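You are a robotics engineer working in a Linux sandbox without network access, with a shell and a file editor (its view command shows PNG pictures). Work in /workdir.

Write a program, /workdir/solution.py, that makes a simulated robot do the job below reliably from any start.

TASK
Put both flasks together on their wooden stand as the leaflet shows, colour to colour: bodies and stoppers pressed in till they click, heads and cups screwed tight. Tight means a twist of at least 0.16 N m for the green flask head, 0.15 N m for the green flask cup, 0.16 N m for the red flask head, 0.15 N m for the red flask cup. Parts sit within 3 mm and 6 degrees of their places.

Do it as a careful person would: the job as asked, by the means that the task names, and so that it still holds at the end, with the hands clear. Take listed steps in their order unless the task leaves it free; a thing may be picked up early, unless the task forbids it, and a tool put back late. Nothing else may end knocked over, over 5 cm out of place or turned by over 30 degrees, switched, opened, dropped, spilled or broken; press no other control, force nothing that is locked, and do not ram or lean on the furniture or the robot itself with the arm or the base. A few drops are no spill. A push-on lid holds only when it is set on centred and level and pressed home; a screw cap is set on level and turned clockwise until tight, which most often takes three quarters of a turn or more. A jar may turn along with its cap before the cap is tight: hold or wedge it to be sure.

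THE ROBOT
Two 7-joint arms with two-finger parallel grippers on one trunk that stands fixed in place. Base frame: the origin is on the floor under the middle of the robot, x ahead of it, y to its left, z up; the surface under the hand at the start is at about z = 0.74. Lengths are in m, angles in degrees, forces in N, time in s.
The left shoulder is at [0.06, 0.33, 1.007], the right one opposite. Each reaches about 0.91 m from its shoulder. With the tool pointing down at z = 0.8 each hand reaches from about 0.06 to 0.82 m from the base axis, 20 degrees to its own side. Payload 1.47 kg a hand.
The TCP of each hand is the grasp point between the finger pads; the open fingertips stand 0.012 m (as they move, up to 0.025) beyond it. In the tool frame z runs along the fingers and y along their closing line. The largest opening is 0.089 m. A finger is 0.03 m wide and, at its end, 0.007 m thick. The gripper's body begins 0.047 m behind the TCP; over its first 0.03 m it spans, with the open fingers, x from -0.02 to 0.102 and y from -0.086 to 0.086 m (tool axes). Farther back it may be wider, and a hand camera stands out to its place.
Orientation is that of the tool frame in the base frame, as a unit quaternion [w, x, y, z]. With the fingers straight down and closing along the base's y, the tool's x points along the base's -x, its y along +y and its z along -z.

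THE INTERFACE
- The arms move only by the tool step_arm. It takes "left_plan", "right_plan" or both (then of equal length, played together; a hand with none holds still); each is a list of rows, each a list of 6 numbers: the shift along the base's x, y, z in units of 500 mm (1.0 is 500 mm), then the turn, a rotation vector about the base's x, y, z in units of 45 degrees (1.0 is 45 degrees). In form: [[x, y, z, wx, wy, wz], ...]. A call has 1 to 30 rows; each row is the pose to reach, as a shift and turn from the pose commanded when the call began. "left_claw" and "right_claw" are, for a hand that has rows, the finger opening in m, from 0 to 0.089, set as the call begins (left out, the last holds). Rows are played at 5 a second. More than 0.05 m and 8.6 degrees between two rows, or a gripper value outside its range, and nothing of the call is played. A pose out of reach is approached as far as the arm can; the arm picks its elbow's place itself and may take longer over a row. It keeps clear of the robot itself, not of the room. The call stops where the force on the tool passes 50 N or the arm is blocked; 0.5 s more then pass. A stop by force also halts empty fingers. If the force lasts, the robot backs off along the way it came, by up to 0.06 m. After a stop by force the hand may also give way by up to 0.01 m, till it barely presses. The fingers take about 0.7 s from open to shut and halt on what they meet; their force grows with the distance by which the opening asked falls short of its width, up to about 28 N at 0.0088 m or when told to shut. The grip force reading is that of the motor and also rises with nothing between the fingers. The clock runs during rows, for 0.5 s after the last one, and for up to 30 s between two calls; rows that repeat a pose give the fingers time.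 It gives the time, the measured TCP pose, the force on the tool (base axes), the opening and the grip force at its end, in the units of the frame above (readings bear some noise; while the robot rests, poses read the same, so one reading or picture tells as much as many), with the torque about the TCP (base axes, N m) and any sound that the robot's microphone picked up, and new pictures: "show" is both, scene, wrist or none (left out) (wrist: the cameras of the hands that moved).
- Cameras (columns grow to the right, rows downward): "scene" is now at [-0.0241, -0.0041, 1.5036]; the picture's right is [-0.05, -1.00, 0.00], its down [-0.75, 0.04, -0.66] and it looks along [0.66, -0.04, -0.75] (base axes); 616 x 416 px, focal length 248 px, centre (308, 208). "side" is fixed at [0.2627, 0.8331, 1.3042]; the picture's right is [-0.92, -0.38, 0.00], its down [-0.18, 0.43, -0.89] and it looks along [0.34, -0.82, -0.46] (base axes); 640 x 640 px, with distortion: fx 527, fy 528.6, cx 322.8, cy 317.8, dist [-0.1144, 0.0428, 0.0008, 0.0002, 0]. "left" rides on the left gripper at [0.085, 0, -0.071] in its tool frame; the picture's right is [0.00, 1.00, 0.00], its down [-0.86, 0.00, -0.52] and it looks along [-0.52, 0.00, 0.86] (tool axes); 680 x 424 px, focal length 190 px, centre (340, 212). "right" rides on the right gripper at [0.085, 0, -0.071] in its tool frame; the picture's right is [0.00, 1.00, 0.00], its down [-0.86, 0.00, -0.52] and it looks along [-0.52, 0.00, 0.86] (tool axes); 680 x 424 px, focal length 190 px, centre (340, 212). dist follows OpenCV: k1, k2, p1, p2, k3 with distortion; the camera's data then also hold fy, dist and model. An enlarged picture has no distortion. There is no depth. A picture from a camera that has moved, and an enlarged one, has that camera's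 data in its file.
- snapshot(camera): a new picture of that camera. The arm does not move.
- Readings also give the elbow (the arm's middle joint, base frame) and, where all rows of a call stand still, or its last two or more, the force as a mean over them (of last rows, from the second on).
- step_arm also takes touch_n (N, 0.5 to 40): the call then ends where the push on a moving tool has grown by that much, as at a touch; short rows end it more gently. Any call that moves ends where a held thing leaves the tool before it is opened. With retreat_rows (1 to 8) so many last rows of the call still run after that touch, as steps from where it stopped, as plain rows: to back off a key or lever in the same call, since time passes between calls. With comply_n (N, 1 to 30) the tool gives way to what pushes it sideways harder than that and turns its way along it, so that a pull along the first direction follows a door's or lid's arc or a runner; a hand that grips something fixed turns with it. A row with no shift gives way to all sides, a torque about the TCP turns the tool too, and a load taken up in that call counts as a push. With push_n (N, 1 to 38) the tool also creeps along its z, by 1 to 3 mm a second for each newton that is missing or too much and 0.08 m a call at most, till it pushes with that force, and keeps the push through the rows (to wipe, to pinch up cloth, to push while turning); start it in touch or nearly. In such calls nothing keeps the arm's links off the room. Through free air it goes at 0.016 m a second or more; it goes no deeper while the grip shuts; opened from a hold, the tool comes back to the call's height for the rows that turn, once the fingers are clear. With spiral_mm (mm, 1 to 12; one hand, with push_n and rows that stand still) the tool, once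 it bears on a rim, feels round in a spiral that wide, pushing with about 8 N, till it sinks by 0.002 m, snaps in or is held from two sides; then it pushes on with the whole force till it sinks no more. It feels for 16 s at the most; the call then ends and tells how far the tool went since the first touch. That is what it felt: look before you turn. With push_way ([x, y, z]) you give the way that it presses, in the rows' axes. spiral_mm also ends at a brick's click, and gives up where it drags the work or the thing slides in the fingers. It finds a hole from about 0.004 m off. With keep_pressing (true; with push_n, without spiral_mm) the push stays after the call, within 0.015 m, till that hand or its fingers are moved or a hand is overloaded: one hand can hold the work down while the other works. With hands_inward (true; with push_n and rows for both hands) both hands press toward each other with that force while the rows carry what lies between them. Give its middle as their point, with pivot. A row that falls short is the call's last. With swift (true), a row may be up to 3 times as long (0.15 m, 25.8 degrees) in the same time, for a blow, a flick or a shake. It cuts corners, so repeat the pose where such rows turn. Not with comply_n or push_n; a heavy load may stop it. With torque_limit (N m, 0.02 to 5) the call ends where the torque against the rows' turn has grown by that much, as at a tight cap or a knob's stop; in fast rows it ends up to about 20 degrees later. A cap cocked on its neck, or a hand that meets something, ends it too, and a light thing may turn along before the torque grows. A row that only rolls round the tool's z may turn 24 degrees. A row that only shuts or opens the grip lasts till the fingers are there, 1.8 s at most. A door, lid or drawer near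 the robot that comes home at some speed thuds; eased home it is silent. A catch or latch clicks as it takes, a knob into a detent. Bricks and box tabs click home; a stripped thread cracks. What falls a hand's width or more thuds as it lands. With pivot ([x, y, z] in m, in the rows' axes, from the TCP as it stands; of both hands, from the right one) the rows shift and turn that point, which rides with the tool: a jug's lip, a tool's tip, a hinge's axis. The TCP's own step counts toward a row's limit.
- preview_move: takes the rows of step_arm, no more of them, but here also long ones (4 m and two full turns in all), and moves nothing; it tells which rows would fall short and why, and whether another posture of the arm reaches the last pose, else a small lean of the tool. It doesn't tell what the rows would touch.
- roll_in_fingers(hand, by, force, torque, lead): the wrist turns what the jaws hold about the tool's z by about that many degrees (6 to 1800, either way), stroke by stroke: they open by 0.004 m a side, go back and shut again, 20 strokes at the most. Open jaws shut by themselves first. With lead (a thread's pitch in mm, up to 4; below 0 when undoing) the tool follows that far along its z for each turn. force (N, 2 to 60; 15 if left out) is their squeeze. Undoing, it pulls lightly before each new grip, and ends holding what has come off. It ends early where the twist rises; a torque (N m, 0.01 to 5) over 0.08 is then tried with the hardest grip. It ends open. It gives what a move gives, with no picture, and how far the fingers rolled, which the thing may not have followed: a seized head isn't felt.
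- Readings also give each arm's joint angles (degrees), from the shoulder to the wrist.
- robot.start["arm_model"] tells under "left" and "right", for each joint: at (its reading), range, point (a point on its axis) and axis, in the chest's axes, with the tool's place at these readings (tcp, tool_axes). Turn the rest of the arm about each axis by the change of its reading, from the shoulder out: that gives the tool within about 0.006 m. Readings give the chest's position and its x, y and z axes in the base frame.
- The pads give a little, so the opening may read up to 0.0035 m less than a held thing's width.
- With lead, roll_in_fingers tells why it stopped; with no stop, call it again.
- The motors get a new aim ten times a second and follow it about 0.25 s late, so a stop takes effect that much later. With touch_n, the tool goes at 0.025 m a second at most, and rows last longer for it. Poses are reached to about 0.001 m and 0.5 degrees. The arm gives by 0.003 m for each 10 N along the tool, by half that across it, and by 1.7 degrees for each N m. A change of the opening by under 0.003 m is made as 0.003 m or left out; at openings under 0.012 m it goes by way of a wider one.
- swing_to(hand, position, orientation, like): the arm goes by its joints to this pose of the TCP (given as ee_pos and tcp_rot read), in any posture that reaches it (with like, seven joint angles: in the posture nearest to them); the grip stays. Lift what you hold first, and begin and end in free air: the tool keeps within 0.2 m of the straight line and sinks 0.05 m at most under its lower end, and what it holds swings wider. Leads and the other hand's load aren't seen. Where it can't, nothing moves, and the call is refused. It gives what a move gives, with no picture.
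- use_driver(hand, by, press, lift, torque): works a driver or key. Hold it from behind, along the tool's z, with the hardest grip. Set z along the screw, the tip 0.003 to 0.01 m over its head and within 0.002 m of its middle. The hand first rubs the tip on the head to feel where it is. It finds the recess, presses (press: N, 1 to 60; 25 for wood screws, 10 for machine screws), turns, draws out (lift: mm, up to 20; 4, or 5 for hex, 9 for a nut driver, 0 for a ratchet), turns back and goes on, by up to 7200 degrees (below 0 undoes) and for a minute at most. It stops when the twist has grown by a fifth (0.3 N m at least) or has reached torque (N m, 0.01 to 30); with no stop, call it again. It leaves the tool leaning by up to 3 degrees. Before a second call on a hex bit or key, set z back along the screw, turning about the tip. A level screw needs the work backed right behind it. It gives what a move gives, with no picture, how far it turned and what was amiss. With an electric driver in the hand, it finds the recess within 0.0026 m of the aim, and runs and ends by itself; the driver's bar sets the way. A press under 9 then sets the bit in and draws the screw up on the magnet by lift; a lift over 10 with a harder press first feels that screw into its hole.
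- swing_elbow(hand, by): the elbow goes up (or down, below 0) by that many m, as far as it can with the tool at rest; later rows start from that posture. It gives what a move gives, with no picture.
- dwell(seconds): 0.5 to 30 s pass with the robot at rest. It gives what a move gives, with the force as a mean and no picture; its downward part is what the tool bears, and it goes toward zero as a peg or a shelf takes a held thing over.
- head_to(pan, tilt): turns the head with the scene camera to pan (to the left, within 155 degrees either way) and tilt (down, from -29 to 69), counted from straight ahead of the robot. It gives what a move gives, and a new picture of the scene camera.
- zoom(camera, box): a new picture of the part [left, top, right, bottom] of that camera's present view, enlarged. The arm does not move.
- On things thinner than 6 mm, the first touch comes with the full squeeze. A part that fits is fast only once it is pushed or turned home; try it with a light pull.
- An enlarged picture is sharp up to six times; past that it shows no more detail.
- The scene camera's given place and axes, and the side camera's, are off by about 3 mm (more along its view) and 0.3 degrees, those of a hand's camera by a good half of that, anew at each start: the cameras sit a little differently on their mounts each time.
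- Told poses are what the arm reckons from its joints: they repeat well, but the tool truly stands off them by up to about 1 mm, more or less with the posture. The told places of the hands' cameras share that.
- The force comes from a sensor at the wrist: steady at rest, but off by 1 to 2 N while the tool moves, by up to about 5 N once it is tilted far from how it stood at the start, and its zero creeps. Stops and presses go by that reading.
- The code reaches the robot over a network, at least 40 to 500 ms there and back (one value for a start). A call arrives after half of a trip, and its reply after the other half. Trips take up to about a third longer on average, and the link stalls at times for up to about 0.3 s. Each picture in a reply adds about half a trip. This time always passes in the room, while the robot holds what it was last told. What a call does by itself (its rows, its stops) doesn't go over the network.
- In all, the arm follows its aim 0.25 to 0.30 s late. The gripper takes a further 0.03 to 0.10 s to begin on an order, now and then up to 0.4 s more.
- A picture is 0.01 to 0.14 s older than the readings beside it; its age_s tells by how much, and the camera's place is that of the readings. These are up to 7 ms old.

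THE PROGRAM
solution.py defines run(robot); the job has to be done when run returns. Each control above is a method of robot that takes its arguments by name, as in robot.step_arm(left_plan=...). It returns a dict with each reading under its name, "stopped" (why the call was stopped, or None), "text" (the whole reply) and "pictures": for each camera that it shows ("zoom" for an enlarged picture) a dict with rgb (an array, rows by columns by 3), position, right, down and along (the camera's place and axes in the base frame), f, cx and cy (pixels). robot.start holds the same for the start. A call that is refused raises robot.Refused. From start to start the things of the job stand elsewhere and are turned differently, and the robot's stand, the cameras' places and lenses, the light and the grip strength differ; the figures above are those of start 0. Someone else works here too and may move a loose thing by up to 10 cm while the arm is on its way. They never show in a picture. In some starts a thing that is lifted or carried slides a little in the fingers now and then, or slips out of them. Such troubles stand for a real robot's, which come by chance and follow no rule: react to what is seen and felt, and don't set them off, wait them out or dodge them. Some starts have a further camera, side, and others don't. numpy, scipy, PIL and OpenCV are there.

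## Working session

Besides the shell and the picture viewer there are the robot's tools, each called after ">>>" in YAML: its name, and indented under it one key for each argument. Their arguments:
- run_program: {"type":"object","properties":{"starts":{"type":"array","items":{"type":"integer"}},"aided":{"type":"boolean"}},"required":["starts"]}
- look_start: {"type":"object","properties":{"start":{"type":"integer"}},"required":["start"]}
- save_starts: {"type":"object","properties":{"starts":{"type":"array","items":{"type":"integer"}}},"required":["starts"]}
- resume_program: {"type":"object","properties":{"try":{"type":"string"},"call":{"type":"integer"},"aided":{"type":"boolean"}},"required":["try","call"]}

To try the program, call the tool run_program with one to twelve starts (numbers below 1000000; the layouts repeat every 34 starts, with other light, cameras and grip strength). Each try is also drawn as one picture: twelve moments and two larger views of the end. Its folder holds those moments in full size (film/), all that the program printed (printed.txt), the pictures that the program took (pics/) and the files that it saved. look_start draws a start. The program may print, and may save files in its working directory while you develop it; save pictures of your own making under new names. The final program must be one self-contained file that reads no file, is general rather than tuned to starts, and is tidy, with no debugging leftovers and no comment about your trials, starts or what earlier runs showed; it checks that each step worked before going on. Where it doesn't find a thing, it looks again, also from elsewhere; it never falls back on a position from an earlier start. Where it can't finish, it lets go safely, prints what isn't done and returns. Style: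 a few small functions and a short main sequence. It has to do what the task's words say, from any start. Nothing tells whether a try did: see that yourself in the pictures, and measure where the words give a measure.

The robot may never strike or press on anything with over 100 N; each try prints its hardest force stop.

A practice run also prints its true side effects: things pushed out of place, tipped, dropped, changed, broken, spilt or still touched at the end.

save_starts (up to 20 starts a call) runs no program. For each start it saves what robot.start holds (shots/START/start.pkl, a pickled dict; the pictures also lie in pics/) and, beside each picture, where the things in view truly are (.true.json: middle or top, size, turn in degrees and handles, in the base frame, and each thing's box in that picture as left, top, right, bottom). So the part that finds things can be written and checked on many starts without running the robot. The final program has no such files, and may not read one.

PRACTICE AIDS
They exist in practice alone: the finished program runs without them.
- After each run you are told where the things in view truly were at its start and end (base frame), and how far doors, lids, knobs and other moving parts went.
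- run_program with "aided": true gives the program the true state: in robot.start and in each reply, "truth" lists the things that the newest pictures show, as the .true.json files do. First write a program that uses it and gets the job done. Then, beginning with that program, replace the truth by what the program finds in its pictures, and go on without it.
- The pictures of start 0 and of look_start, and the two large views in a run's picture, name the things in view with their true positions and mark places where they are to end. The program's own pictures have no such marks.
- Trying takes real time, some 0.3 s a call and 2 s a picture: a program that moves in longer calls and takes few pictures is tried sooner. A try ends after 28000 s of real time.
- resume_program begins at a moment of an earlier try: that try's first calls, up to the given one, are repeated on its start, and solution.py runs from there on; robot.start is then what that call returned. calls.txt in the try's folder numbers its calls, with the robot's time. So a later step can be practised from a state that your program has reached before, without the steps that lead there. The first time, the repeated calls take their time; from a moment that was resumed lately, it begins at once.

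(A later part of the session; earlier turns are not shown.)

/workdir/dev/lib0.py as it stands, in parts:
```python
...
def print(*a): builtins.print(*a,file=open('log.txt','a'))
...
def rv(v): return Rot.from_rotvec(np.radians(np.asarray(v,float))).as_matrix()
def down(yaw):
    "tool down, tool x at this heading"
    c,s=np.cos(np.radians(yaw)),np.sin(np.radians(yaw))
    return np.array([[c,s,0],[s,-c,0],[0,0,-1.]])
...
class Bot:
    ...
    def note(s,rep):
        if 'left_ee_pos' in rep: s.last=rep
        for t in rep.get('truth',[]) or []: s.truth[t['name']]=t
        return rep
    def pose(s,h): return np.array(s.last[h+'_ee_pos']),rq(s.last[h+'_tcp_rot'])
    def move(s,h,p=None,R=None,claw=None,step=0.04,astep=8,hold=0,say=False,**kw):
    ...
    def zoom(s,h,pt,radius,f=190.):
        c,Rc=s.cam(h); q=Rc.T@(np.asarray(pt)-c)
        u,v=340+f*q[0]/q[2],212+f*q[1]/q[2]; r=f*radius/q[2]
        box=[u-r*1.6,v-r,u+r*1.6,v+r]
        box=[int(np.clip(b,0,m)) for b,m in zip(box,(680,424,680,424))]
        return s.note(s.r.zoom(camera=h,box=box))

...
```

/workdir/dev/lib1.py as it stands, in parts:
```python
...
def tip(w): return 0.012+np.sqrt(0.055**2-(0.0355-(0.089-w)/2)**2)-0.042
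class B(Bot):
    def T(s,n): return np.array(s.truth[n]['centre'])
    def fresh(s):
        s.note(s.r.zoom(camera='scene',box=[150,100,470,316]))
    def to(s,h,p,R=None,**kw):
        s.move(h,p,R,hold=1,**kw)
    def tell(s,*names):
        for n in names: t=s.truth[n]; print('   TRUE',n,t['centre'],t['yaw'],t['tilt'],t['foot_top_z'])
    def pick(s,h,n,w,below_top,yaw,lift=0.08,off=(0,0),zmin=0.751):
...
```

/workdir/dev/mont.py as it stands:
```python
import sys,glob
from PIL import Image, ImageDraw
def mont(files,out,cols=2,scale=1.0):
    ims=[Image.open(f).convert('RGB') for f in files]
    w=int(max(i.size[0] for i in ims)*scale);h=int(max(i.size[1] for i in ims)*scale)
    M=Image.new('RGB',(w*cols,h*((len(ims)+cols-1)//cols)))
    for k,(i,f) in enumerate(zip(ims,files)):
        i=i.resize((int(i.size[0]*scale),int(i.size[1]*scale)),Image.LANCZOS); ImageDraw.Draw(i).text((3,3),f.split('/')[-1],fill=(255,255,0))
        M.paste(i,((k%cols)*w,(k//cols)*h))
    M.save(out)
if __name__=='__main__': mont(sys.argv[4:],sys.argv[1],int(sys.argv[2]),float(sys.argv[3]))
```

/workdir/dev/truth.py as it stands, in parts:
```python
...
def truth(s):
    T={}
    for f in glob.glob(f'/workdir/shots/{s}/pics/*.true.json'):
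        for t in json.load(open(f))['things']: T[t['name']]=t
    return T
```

View /workdir/pics/m.png

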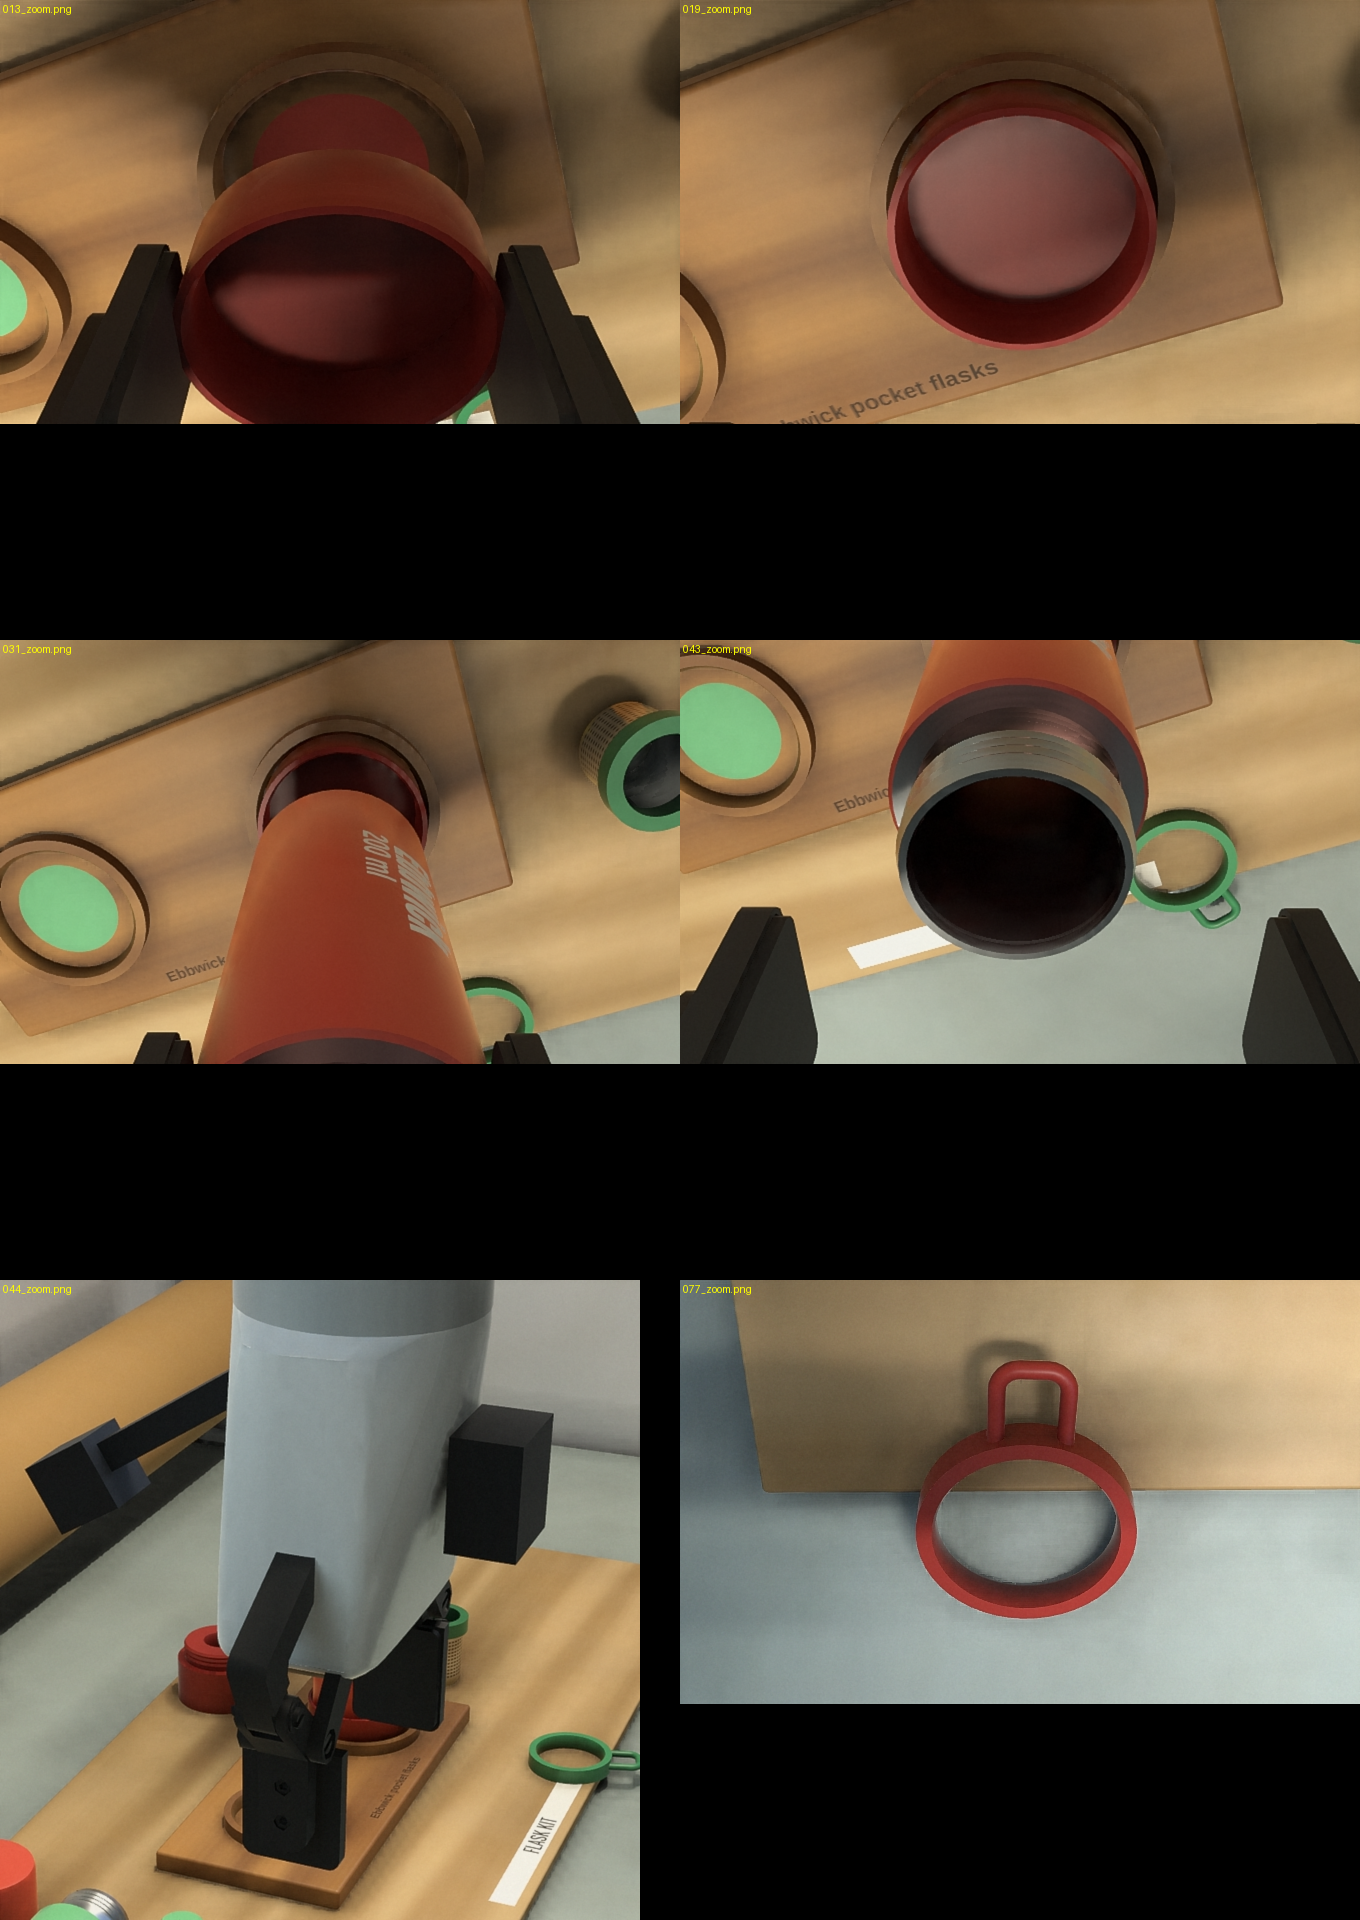

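```bash
cd /workdir; cat > solution.py <<'EOF'
import sys,os,time; sys.path.insert(0,'/workdir/dev')
from lib1 import *
def run(robot):
    b=B(robot); b.fresh(); b.note(robot.snapshot(camera='left'));b.note(robot.snapshot(camera='side'))
    h='left'
    P=b.T('red carry ring'); R=rv([0,-15,0])@down(0); ax=-R[:,2]
    C=np.array([0.463,0.245,0.7535]); b.tell('red carry ring')
    G=C+ax*(tip(0.054)-0.003)
    b.to(h,G+ax*0.03,R,claw=0.075); b.zoom(h,C,0.05); b.move(h,G,R,touch_n=3); b.move(h,claw=0,hold=1)
    b.to(h,G+[0,0,0.06],R); b.to(h,[0.36,0.09,0.80],down(-60)); b.tell('red carry ring')
    b.to(h,[0.36,0.09,0.775]); b.move(h,[0.36,0.09,0.755],touch_n=3); b.move(h,claw=0.07,hold=1); b.to(h,[0.36,0.09,0.9]); b.zoom(h,[0.36,0.09,0.745],0.05); b.tell('red carry ring')
    b.to(h,[0.45,0.3,1.0],down(0))
    h='right'
    b.note(robot.snapshot(camera=h)); b.fresh()
    seat=b.T('red flask body')[:2]
    def S(z): return np.r_[seat,z]
    b.to(h,[0.36,-0.1,0.95]); 
    t=b.truth['red carry ring']; yaw=t['yaw']
    d=b.pick(h,'red carry ring',0.054,0.0075,yaw,zmin=0.7415,off=np.array([0.36,0.09])-b.T('red carry ring')[:2],lift=0.18)
    b.to(h,S(0.93+d),down(-90)); b.zoom(h,S(0.91),0.05); b.tell('red carry ring','red flask body')
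    b.to(h,S(0.912+d))
    b.move(h,S(0.875+d),touch_n=3); print('bottom at',b.pose(h)[0][2]-d); b.tell('red carry ring')
    b.move(h,claw=0.07,hold=1); b.to(h,S(0.99)); b.zoom(h,S(0.90),0.05); b.tell('red carry ring')
    b.to(h,[0.4,-0.1,0.97],down(0))
    d=b.pick(h,'large tea strainer',0.043,0.007,0,lift=0.2)
    b.to(h,S(0.925+d),down(-20)); b.zoom(h,S(0.92),0.05)
    b.to(h,S(0.912+d))
    b.move(h,S(0.85+d),touch_n=3); print('bottom at',b.pose(h)[0][2]-d); b.tell('large tea strainer')
    b.move(h,claw=0.06,hold=1); b.to(h,S(0.99)); b.zoom(h,S(0.90),0.05); b.tell('large tea strainer')
    b.to(h,[0.68,-0.2,0.98],down(-90))
    d=b.pick(h,'red flask head',0.054,0.032,-90,lift=0.18)
    b.to(h,S(0.93+d),down(100-180)); b.to(h,S(0.93+d),down(90-70)); b.zoom(h,S(0.92),0.05)
    b.to(h,S(0.93+d),down(100))
    b.move(h,S(0.88+d),touch_n=3); print('bottom at',b.pose(h)[0][2]-d); b.tell('red flask head')
EOF
```

```text
(no output)
```

>>> resume_program:
  try: "011_start0"
  call: 62
  aided: true

```text
start 0: the program ran to its end; ended at 174 s after 60 calls; force stops 0; side effects: vf head b is still touched; picture: runs/012_start0/film.png
truly, at the start (base frame, m): green flask boot middle [0.475, 0.119, 0.759], turned -178.0 degrees; green carry ring middle [0.474, -0.177, 0.753], turned -163.0 degrees; small tea strainer middle [0.59, -0.255, 0.771], turned -94.0 degrees; red flask boot middle [0.549, -0.356, 0.759], turned -126.0 degrees; red carry ring middle [0.463, 0.245, 0.754], turned -3.0 degrees; large tea strainer middle [0.676, 0.391, 0.762], turned -140.0 degrees; green flask body middle [0.631, 0.175, 0.773], turned -76.0 degrees; green flask head middle [0.682, 0.271, 0.768], turned -123.0 degrees; green spout stopper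 middle [0.61, 0.09, 0.758], turned 104.0 degrees; green flask cup middle [0.676, -0.482, 0.764], turned 57.0 degrees; red flask body middle [0.7, -0.092, 0.82], turned -4.0 degrees; red flask head middle [0.706, -0.179, 0.768], turned -25.0 degrees; red spout stopper middle [0.706, -0.289, 0.758], turned 31.0 degrees; red flask cup middle [0.718, 0.097, 0.764], turned 119.0 degrees; flask stand middle [0.603, -0.09, 0.758], turned -90.0 degrees; flask kit board middle [0.603, -0.09, 0.747], turned -90.0 degrees
truly, at the end (base frame, m): green flask boot middle [0.475, 0.119, 0.759], turned -178.0 degrees; green carry ring middle [0.474, -0.177, 0.753], turned -163.0 degrees; small tea strainer middle [0.59, -0.255, 0.771], turned -94.0 degrees; red flask boot middle [0.604, -0.149, 0.771], turned -144.0 degrees; red carry ring middle [0.496, -0.098, 0.753], turned 127.0 degrees; large tea strainer middle [0.504, -0.065, 0.772], turned -3.0 degrees; green flask body middle [0.644, 0.175, 0.773], turned 0.0 degrees; green flask head middle [0.682, 0.271, 0.768], turned -123.0 degrees; green spout stopper middle [0.61, 0.09, 0.758], turned 105.0 degrees; green flask cup middle [0.676, -0.482, 0.764], turned 57.0 degrees; red flask body middle [0.604, -0.15, 0.835], turned 36.0 degrees; red flask head middle [0.604, -0.15, 0.918], turned 165.0 degrees; red spout stopper middle [0.706, -0.289, 0.758], turned 31.0 degrees; red flask cup middle [0.35, -0.091, 0.755], turned 100.0 degrees; flask stand middle [0.604, -0.09, 0.758], turned -90.0 degrees; flask kit board middle [0.603, -0.09, 0.747], turned -90.0 degrees
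```

```bash
cd /workdir; cat runs/012_start0/log.txt | grep -v '_mean' | cut -c1-330 | sed 's/stopped in row.*J/STOP J/' | grep -v '>> stopped'; python3 dev/mont.py pics/m.png 3 0.8 runs/012_start0/pics/*zoom.png
```

```text
   TRUE red carry ring [0.463, 0.245, 0.754] -3.0 15 [0.74, 0.768]
left t 96.4 -> [0.45   0.245  0.8009] err mm [-0.3  0.   0.1] deg 0.39 F [0.1, -0.2, 0.0] T [0.04, 0.01, 0.0] w 0.0752 0.1 stop None J [15.5, -0.2, -4.6, 155.6, -17.5, 10.1, 27.9]
left t 98.5 -> [0.4586 0.2452 0.7716] err mm [ 0.5  0.2 -0.2] deg 0.39 F [0.2, -0.4, 0.1] T [0.06, 0.03, 0.0] w 0.0752 0.0 stop None J [15.7, 7.4, -6.3, 153.5, -22.5, 4.6, 31.5]
left t 100.1 -> [0.4577 0.2452 0.7719] err mm [-0.9  0.   0.3] deg 0.36 F [0.2, -0.2, 0.1] T [0.04, 0.03, 0.0] w 0.0541 28.5 stop None J [14.9, 7.2, -5.3, 153.5, -21.1, 5.1, 30.2]
left t 101.3 -> [0.4582 0.2448 0.8316] err mm [ 0.1 -0.2 -0.2] deg 0.24 F [0.0, 0.0, 0.1] T [0.0, 0.0, -0.01] w 0.0541 27.9 stop None J [13.7, -4.9, -1.7, 153.5, -11.8, 16.9, 22.9]
left t 103.8 -> [0.36   0.0902 0.7996] err mm [ 0.   0.2 -0.4] deg 0.42 F [0.5, 0.2, -0.1] T [-0.03, 0.07, 0.0] w 0.0541 28.3 stop None J [30.4, 2.2, 8.0, 146.2, 0.0, 31.8, -21.5]
   TRUE red carry ring [0.36, 0.09, 0.781] -61.0 2 [0.775, 0.787]
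left t 105.0 -> [0.3604 0.0901 0.7755] err mm [0.4 0.1 0.5] deg 0.06 F [0.1, -0.1, 0.0] T [0.02, 0.02, 0.01] w 0.0541 27.7 stop None J [30.4, 6.4, 7.9, 146.6, -1.2, 27.3, -20.5]
left t 106.5 -> [0.3606 0.0897 0.7637] err mm [ 0.6 -0.3  8.7] deg 0.00 F [0.0, 0.0, 0.8] T [0.05, 0.01, 0.01] w 0.0541 27.9 stop STOP J [30.4, 8.6, 7.8, 146.6, -2.0, 25.1, -
left t 107.8 -> [0.3607 0.0897 0.7637] err mm [0.1 0.  0. ] deg 0.00 F [0.2, -0.3, 0.2] T [0.03, 0.03, 0.0] w 0.0701 0.1 stop None J [30.4, 8.6, 7.7, 146.6, -2.0, 25.1, -19.9]
left t 109.5 -> [0.3594 0.0902 0.8997] err mm [-0.6  0.2 -0.3] deg 0.15 F [-0.1, 0.1, -0.2] T [-0.01, -0.01, -0.01] w 0.0701 0.1 stop None J [29.8, -11.3, 8.5, 140.6, 2.5, 50.8, -23.2]
   TRUE red carry ring [0.361, 0.089, 0.744] -61.0 0 [0.74, 0.749]
left t 112.2 -> [0.4503 0.3004 1.0009] err mm [0.3 0.4 0.9] deg 0.28 F [0.7, 0.0, 0.0] T [0.01, 0.1, -0.01] w 0.0701 0.0 stop None J [8.8, -16.4, -4.0, 128.2, -1.3, 68.0, 5.4]
right t 115.2 -> [ 0.36   -0.1     0.9498] err mm [ 0.   0.  -0.2] deg 0.11 F [0.1, -0.1, 0.2] T [0.02, 0.01, 0.0] w 0.0717 0.0 stop None J [17.8, -17.4, 18.5, 136.8, 6.1, 59.9, 32.5]
right t 117.9 -> [0.3596 0.09   0.8089] err mm [-0.4  0.  -0.1] deg 0.18 F [0.0, 0.0, 0.3] T [0.0, -0.02, 0.0] w 0.0717 0.0 stop None J [30.8, 23.3, 24.8, 117.0, -13.9, 42.4, 125.2]
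right t 119.0 -> [0.3604 0.09   0.7788] err mm [ 0.4  0.  -0.2] deg 0.26 F [0.0, 0.0, 0.4] T [0.0, 0.0, 0.0] w 0.0717 0.1 stop None J [32.4, 27.1, 22.9, 117.1, -16.4, 39.1, 126.9]
right t 120.5 -> [0.3595 0.0903 0.7639] err mm [-0.5  0.3  0.4] deg 0.27 F [-0.2, -0.1, 0.2] T [0.01, -0.02, 0.0] w 0.0717 0.1 stop None J [33.2, 28.9, 21.9, 117.2, -17.5, 37.3, 127.8]
right t 122.0 -> [0.3604 0.0895 0.7639] err mm [ 0.9 -0.8  0. ] deg 0.44 F [-0.1, -0.2, 0.5] T [0.02, -0.02, 0.0] w 0.0541 27.6 stop None J [32.9, 28.8, 22.0, 117.5, -17.3, 36.8, 127.4]
right t 123.8 -> [0.359  0.0902 0.9437] err mm [-1.   0.2  0.2] deg 0.00 F [-0.3, 0.1, 0.2] T [-0.01, -0.05, 0.0] w 0.0541 28.0 stop None J [29.4, 11.0, 26.9, 108.7, -5.5, 61.5, 119.5]
   TRUE red carry ring [0.359, 0.089, 0.924] -60.0 0 [0.92, 0.929]
d 0.023900000000000032
right t 126.6 -> [ 0.6056 -0.1492  0.954 ] err mm [ 0.6 -0.2  0.1] deg 0.30 F [-0.1, -0.1, 0.2] T [0.01, -0.02, 0.01] w 0.0541 28.1 stop None J [10.7, 20.8, 9.3, 92.4, -3.8, 66.9, 110.9]
   TRUE red carry ring [0.606, -0.15, 0.934] -90.0 0 [0.93, 0.939]
   TRUE red flask body [0.605, -0.149, 0.835] 36.0 0 [0.764, 0.906]
right t 127.8 -> [ 0.6047 -0.1487  0.9352] err mm [-0.3  0.3 -0.7] deg 0.16 F [0.0, 0.1, 0.3] T [-0.02, -0.01, 0.0] w 0.0541 27.7 stop None J [10.8, 21.5, 9.1, 94.6, -3.9, 64.1, 111.0]
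right t 129.1 -> [ 0.6048 -0.1485  0.9299] err mm [-0.2  0.5 31. ] deg 0.16 F [-0.2, 0.0, 1.0] T [-0.01, 0.0, 0.0] w 0.0541 27.7 stop STOP J [10.8, 21.7, 9.0, 95.0, -4.0, 63
bottom at 0.9059999999999999
   TRUE red carry ring [0.605, -0.15, 0.911] -90.0 1 [0.906, 0.916]
right t 130.4 -> [ 0.6048 -0.1485  0.9299] err mm [0. 0. 0.] deg 0.00 F [-0.2, 0.0, 0.4] T [0.0, -0.02, 0.0] w 0.0701 0.2 stop None J [10.8, 21.7, 9.1, 95.1, -4.0, 63.3, 111.1]
right t 131.9 -> [ 0.6048 -0.1489  0.9902] err mm [-0.2  0.1  0.2] deg 0.16 F [-0.2, -0.1, 0.1] T [0.01, -0.03, 0.0] w 0.0701 0.1 stop None J [11.1, 19.7, 9.0, 87.9, -3.4, 72.4, 110.6]
   TRUE red carry ring [0.604, -0.146, 0.908] -91.0 41 [0.881, 0.935]
right t 135.4 -> [ 0.4    -0.1005  0.9697] err mm [ 0.  -0.5 -0.3] deg 0.38 F [0.1, 0.0, 0.3] T [0.0, 0.02, 0.01] w 0.0701 0.0 stop None J [15.7, -12.0, 17.3, 128.7, 3.8, 62.6, 30.9]
right t 137.6 -> [3.996e-01 7.000e-04 8.437e-01] err mm [ 0.6  0.7 -0.3] deg 0.26 F [-0.3, 0.1, 0.3] T [-0.01, -0.04, 0.01] w 0.0589 0.0 stop None J [21.5, 11.7, 23.2, 125.6, -6.7, 44.1, 49.2]
right t 138.6 -> [ 3.989e-01 -5.000e-04  8.142e-01] err mm [-0.1 -0.5  0.2] deg 0.34 F [-0.1, -0.1, 0.0] T [0.01, -0.03, 0.01] w 0.0589 0.1 stop None J [21.9, 15.1, 22.4, 126.9, -8.6, 39.6, 50.3]
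right t 140.1 -> [ 3.989e-01 -2.000e-04  8.011e-01] err mm [-0.1 -0.2  0.5] deg 0.23 F [-0.3, -0.1, 0.2] T [0.03, -0.04, 0.0] w 0.0589 0.0 stop None J [22.7, 16.7, 21.7, 127.5, -10.4, 37.2, 51.8]
right t 142.0 -> [ 3.988e-01 -1.000e-04  8.011e-01] err mm [-0.1  0.1  0. ] deg 0.00 F [-0.3, -0.2, 0.4] T [0.02, -0.03, 0.01] w 0.0419 27.9 stop None J [22.7, 16.7, 21.7, 127.5, -10.4, 37.2, 51.8]
right t 143.8 -> [3.9890e-01 4.0000e-04 1.0004e+00] err mm [-0.1  0.4 -0.2] deg 0.00 F [-0.2, 0.1, 0.1] T [-0.01, -0.03, 0.0] w 0.0419 27.6 stop None J [20.4, -0.6, 23.8, 112.1, 0.1, 68.3, 44.2]
   TRUE large tea strainer [0.399, 0.0, 0.961] -139.0 0 [0.939, 0.983]
d 0.06110000000000004
right t 146.1 -> [ 0.6052 -0.1495  0.9859] err mm [ 0.2 -0.5 -0.2] deg 0.24 F [-0.2, 0.0, 0.3] T [0.01, -0.02, 0.0] w 0.0419 28.0 stop None J [8.9, 20.0, 11.3, 88.4, -3.9, 71.9, 40.7]
right t 147.5 -> [ 0.6058 -0.1492  0.976 ] err mm [ 0.8 -0.2  2.9] deg 0.11 F [-0.4, -0.1, 4.3] T [-0.02, 0.01, 0.0] w 0.0419 27.6 stop None J [9.0, 20.3, 11.3, 89.7, -4.0, 70.2, 40.8]
right t 148.6 -> [ 0.6056 -0.1489  0.9762] err mm [ 0.6  0.1 65.1] deg 0.00 F [-0.1, -0.3, 1.7] T [-0.02, -0.05, 0.0] w 0.0419 27.4 stop STOP J [9.0, 20.2, 11.2, 89.7, -3.9,
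bottom at 0.9150999999999999
   TRUE large tea strainer [0.606, -0.149, 0.937] -158.0 1 [0.915, 0.96]
right t 149.8 -> [ 0.6054 -0.1487  0.9757] err mm [-0.2  0.2 -0.5] deg 0.00 F [-0.3, 0.0, 0.4] T [0.0, -0.05, 0.01] w 0.0602 0.1 stop None J [9.0, 20.2, 11.3, 89.8, -3.9, 70.1, 40.8]
      >> heard: thud
right t 150.9 -> [ 0.6045 -0.1488  0.9898] err mm [-0.5  0.2 -0.2] deg 0.00 F [0.0, 0.0, 0.4] T [0.0, 0.0, 0.0] w 0.0602 0.1 stop None J [9.1, 19.7, 11.3, 88.2, -3.7, 72.2, 40.7]
   TRUE large tea strainer [0.504, -0.065, 0.772] -3.0 68 [0.74, 0.805]
right t 153.8 -> [ 0.6801 -0.2004  0.9804] err mm [ 0.1 -0.4  0.4] deg 0.23 F [-0.2, -0.1, 0.3] T [0.01, -0.03, 0.0] w 0.0602 0.1 stop None J [12.8, 33.8, -1.4, 68.0, 0.7, 78.2, 101.6]
right t 155.7 -> [ 0.7058 -0.1785  0.8464] err mm [-0.2  0.5 -0.6] deg 0.40 F [-0.2, 0.1, 0.3] T [-0.01, -0.04, 0.0] w 0.0701 0.1 stop None J [14.0, 45.6, -1.4, 70.5, 1.5, 64.0, 102.4]
right t 156.9 -> [ 0.7059 -0.1791  0.8175] err mm [-0.1 -0.1  0.5] deg 0.18 F [-0.2, -0.1, 0.3] T [0.01, -0.03, 0.0] w 0.0701 0.2 stop None J [14.3, 47.5, -1.7, 72.1, 1.3, 60.4, 102.6]
right t 159.4 -> [ 0.7058 -0.179   0.7767] err mm [-0.2  0.  -0.3] deg 0.14 F [-0.2, 0.0, 0.4] T [0.01, -0.03, 0.0] w 0.0701 0.0 stop None J [14.4, 50.9, -1.8, 73.2, 1.5, 56.1, 102.5]
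right t 161.3 -> [ 0.7062 -0.179   0.7771] err mm [0.4 0.  0.4] deg 0.64 F [-0.3, -0.3, 0.3] T [0.02, -0.04, 0.01] w 0.0541 27.3 stop None J [14.1, 50.8, -1.5, 73.3, 1.7, 55.9, 101.8]
right t 163.3 -> [ 0.7058 -0.1792  0.9572] err mm [-0.2 -0.2  0.2] deg 0.00 F [-0.3, -0.1, 0.0] T [0.01, -0.03, 0.0] w 0.0541 27.9 stop None J [14.4, 42.3, -2.4, 57.9, 1.9, 79.7, 101.9]
   TRUE red flask head [0.706, -0.178, 0.948] -25.0 0 [0.929, 0.967]
d 0.028100000000000014
right t 164.8 -> [ 0.6052 -0.1491  0.9578] err mm [ 0.2 -0.1 -0.3] deg 0.23 F [-0.3, -0.2, -0.1] T [0.03, -0.05, 0.0] w 0.0541 27.4 stop None J [18.7, 20.4, -0.4, 92.0, -0.1, 67.4, 98.5]
right t 168.3 -> [ 0.6049 -0.1491  0.9583] err mm [-0.1 -0.1  0.2] deg 0.24 F [-0.2, 0.1, 0.1] T [-0.01, -0.02, 0.0] w 0.0541 27.5 stop None J [8.1, 20.7, 12.3, 92.0, -4.6, 67.6, 1.5]
right t 171.6 -> [ 0.6054 -0.149   0.9575] err mm [ 0.4  0.  -0.6] deg 0.22 F [-0.2, 0.0, 0.0] T [0.01, -0.02, 0.0] w 0.0541 27.8 stop None J [-2.9, 22.4, 25.8, 91.7, -10.4, 68.3, -74.7]
right t 173.9 -> [ 0.6043 -0.1489  0.9263] err mm [-0.7  0.1 18.2] deg 0.16 F [-0.3, 0.1, 0.7] T [0.01, -0.03, 0.0] w 0.0541 27.3 stop STOP J [-2.8, 23.6, 25.3, 95.2, -11.1,
bottom at 0.8982
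   TRUE red flask head [0.604, -0.15, 0.918] 165.0 0 [0.898, 0.937]
```

View /workdir/pics/m.png

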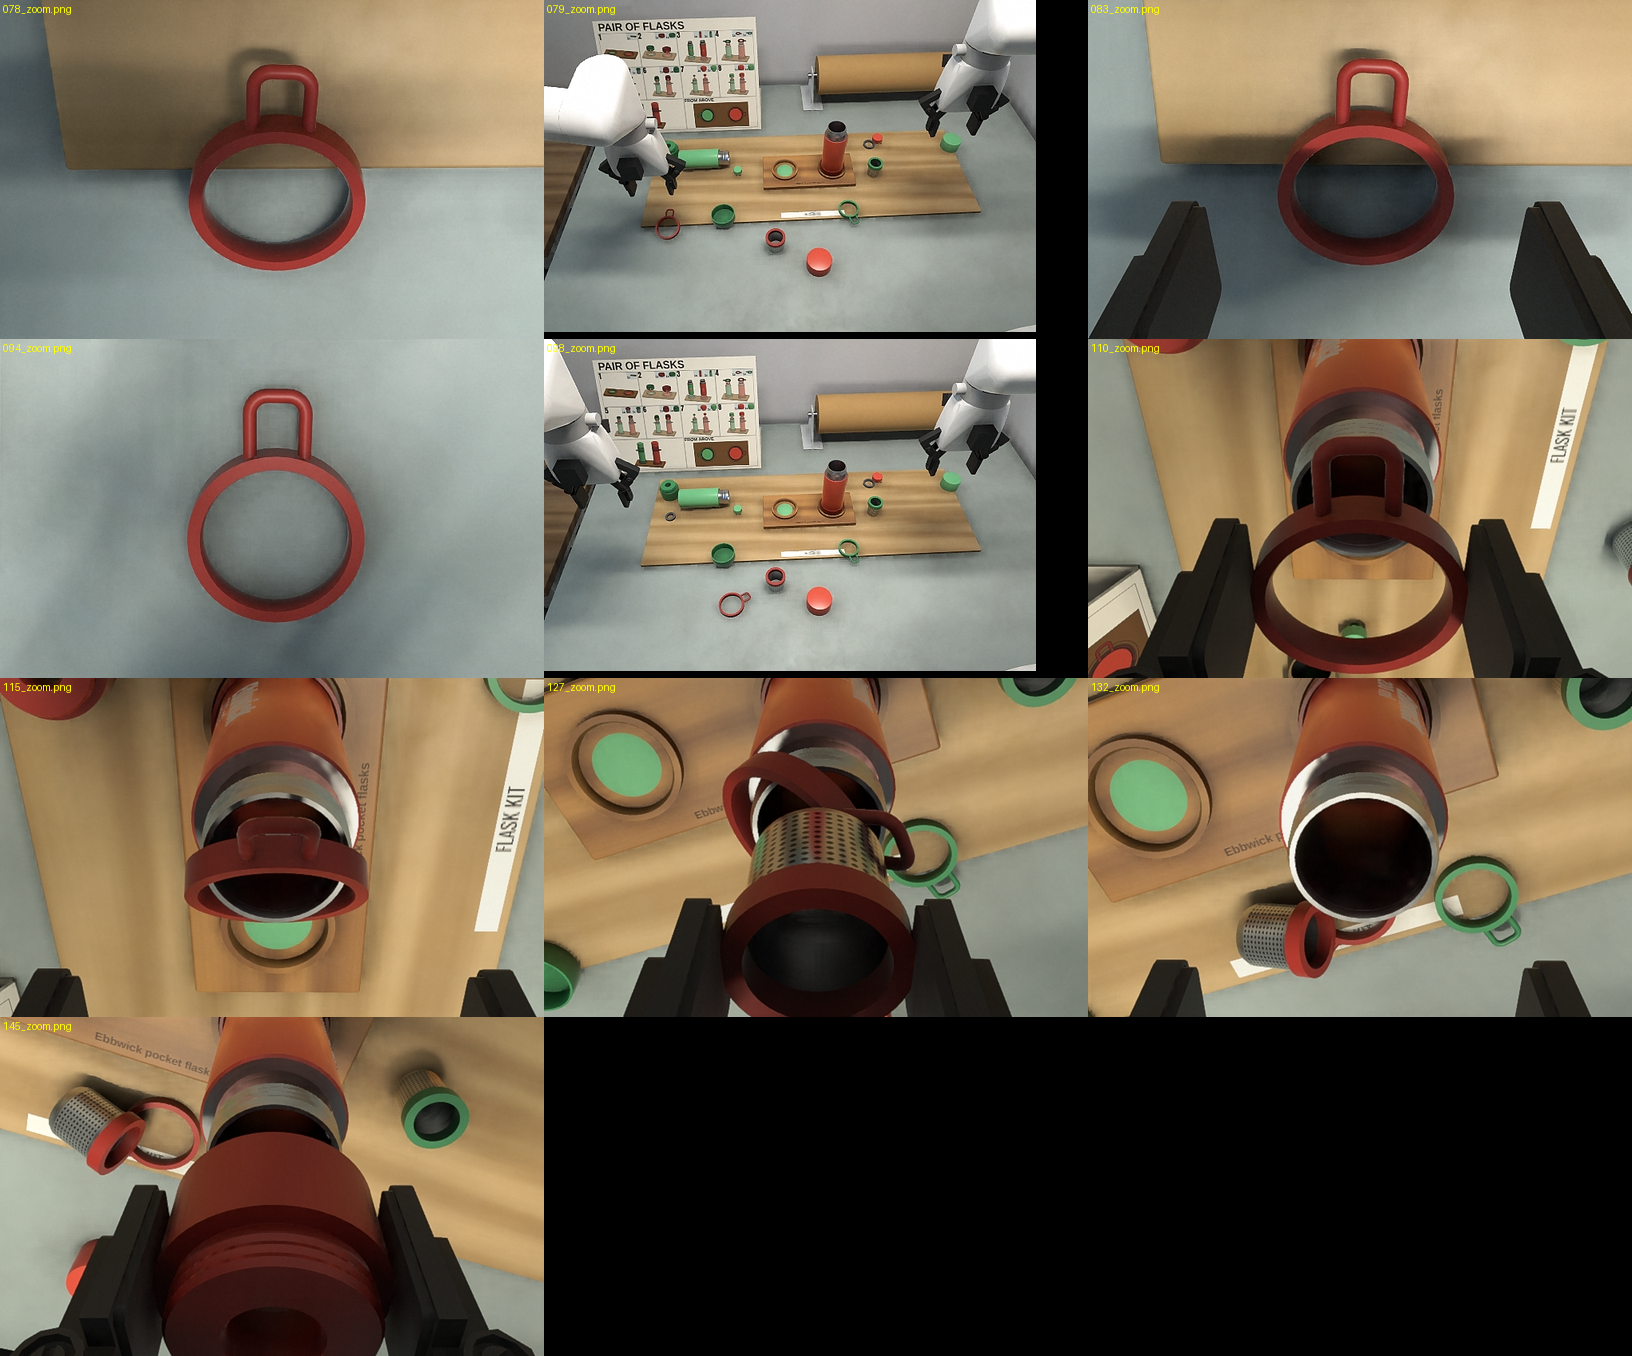

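```bash
cd /workdir; grep -n "" runs/012_start0/calls.txt | sed -n '88,104p'
```

```text
88:88 126.6 s step_arm
89:89 126.7 s zoom
90:90 127.8 s step_arm
91:91 129.1 s step_arm
92:92 130.4 s step_arm
93:93 131.9 s step_arm
94:94 132.1 s zoom
95:95 135.4 s step_arm
96:96 135.6 s snapshot
97:97 137.6 s step_arm
98:98 138.6 s step_arm
99:99 138.8 s snapshot
100:100 140.1 s step_arm
101:101 142.0 s step_arm
102:102 143.8 s step_arm
103:103 146.1 s step_arm
104:104 146.3 s zoom
```

```bash
cd /workdir; cat > solution.py <<'EOF'
import sys,os,time; sys.path.insert(0,'/workdir/dev')
from lib1 import *
def run(robot):
    b=B(robot); h='right'
    b.note(robot.snapshot(camera=h)); b.fresh()
    seat=np.array([0.604,-0.15]); d=0.0239
    def S(z,dx=0,dy=0): return np.r_[seat+[dx/1000,dy/1000],z]
    b.to(h,S(0.912+d,2,1.5),down(-90))
    b.move(h,S(0.90+d,2,1.5),touch_n=3); print('bottom at',b.pose(h)[0][2]-d)
    b.move(h,push_n=6,spiral_mm=4,hold=2); print('bottom at',b.pose(h)[0][2]-d); b.tell('red carry ring','red flask body','flask stand')
    b.zoom(h,S(0.90),0.05)
    p=b.pose(h)[0]
    b.move(h,[p[0],p[1],0.875+d],touch_n=3); print('bottom at',b.pose(h)[0][2]-d); b.tell('red carry ring')
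    b.move(h,claw=0.07,hold=1); b.to(h,S(0.99)); b.zoom(h,S(0.90),0.05); b.tell('red carry ring','red flask body')
    b.to(h,[0.4,-0.1,0.97],down(0))
    d=b.pick(h,'large tea strainer',0.043,0.007,0,lift=0.2)
    b.to(h,S(0.925+d),down(-20)); b.zoom(h,S(0.92),0.05)
    b.to(h,S(0.912+d))
    b.move(h,S(0.85+d),touch_n=3); print('bottom at',b.pose(h)[0][2]-d); b.tell('large tea strainer')
    b.move(h,claw=0.06,hold=1); b.to(h,S(0.99)); b.zoom(h,S(0.90),0.05); b.tell('large tea strainer')
    b.to(h,[0.68,-0.2,0.98],down(-90))
    d=b.pick(h,'red flask head',0.054,0.032,-90,lift=0.18)
    b.to(h,S(0.93+d),down(20)); b.zoom(h,S(0.92),0.05)
    b.to(h,S(0.93+d),down(120))
    b.move(h,S(0.88+d),touch_n=3); print('bottom at',b.pose(h)[0][2]-d); b.tell('red flask head')
    for k in range(8):
        R=rv([0,0,-30])@b.pose(h)[1]
        b.move(h,None,R,push_n=5,torque_limit=0.3,hold=1); print('bottom at',b.pose(h)[0][2]-d); b.tell('red flask head','red flask body','red carry ring')
EOF
```

```text
(no output)
```

>>> resume_program:
  try: "012_start0"
  call: 90
  aided: true

```text
start 0: the program ran to its end; ended at 206 s after 45 calls; force stops 0; side effects: vf head b is still touched; picture: runs/013_start0/film.png
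truly, at the start (base frame, m): green flask boot middle [0.475, 0.119, 0.759], turned -178.0 degrees; green carry ring middle [0.474, -0.177, 0.753], turned -163.0 degrees; small tea strainer middle [0.59, -0.255, 0.771], turned -94.0 degrees; red flask boot middle [0.549, -0.356, 0.759], turned -126.0 degrees; red carry ring middle [0.463, 0.245, 0.754], turned -3.0 degrees; large tea strainer middle [0.676, 0.391, 0.762], turned -140.0 degrees; green flask body middle [0.631, 0.175, 0.773], turned -76.0 degrees; green flask head middle [0.682, 0.271, 0.768], turned -123.0 degrees; green spout stopper middle [0.61, 0.09, 0.758], turned 104.0 degrees; green flask cup middle [0.676, -0.482, 0.764], turned 57.0 degrees; red flask body middle [0.7, -0.092, 0.82], turned -4.0 degrees; red flask head middle [0.706, -0.179, 0.768], turned -25.0 degrees; red spout stopper middle [0.706, -0.289, 0.758], turned 31.0 degrees; red flask cup middle [0.718, 0.097, 0.764], turned 119.0 degrees; flask stand middle [0.603, -0.09, 0.758], turned -90.0 degrees; flask kit board middle [0.603, -0.09, 0.747], turned -90.0 degrees
truly, at the end (base frame, m): green flask boot middle [0.475, 0.119, 0.759], turned -178.0 degrees; green carry ring middle [0.474, -0.177, 0.753], turned -163.0 degrees; small tea strainer middle [0.59, -0.255, 0.771], turned -94.0 degrees; red flask boot middle [0.605, -0.15, 0.771], turned -157.0 degrees; red carry ring middle [0.601, -0.157, 0.886], turned -115.0 degrees; large tea strainer middle [0.419, -0.332, 0.76], turned -49.0 degrees; green flask body middle [0.644, 0.175, 0.773], turned 1.0 degrees; green flask head middle [0.682, 0.271, 0.768], turned -123.0 degrees; green spout stopper middle [0.61, 0.09, 0.758], turned 105.0 degrees; green flask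 cup middle [0.676, -0.482, 0.764], turned 57.0 degrees; red flask body middle [0.605, -0.15, 0.835], turned 24.0 degrees; red flask head middle [0.605, -0.15, 0.916], turned -54.0 degrees; red spout stopper middle [0.706, -0.289, 0.758], turned 31.0 degrees; red flask cup middle [0.35, -0.091, 0.755], turned 100.0 degrees; flask stand middle [0.604, -0.09, 0.758], turned -90.0 degrees; flask kit board middle [0.603, -0.09, 0.747], turned -90.0 degrees
```

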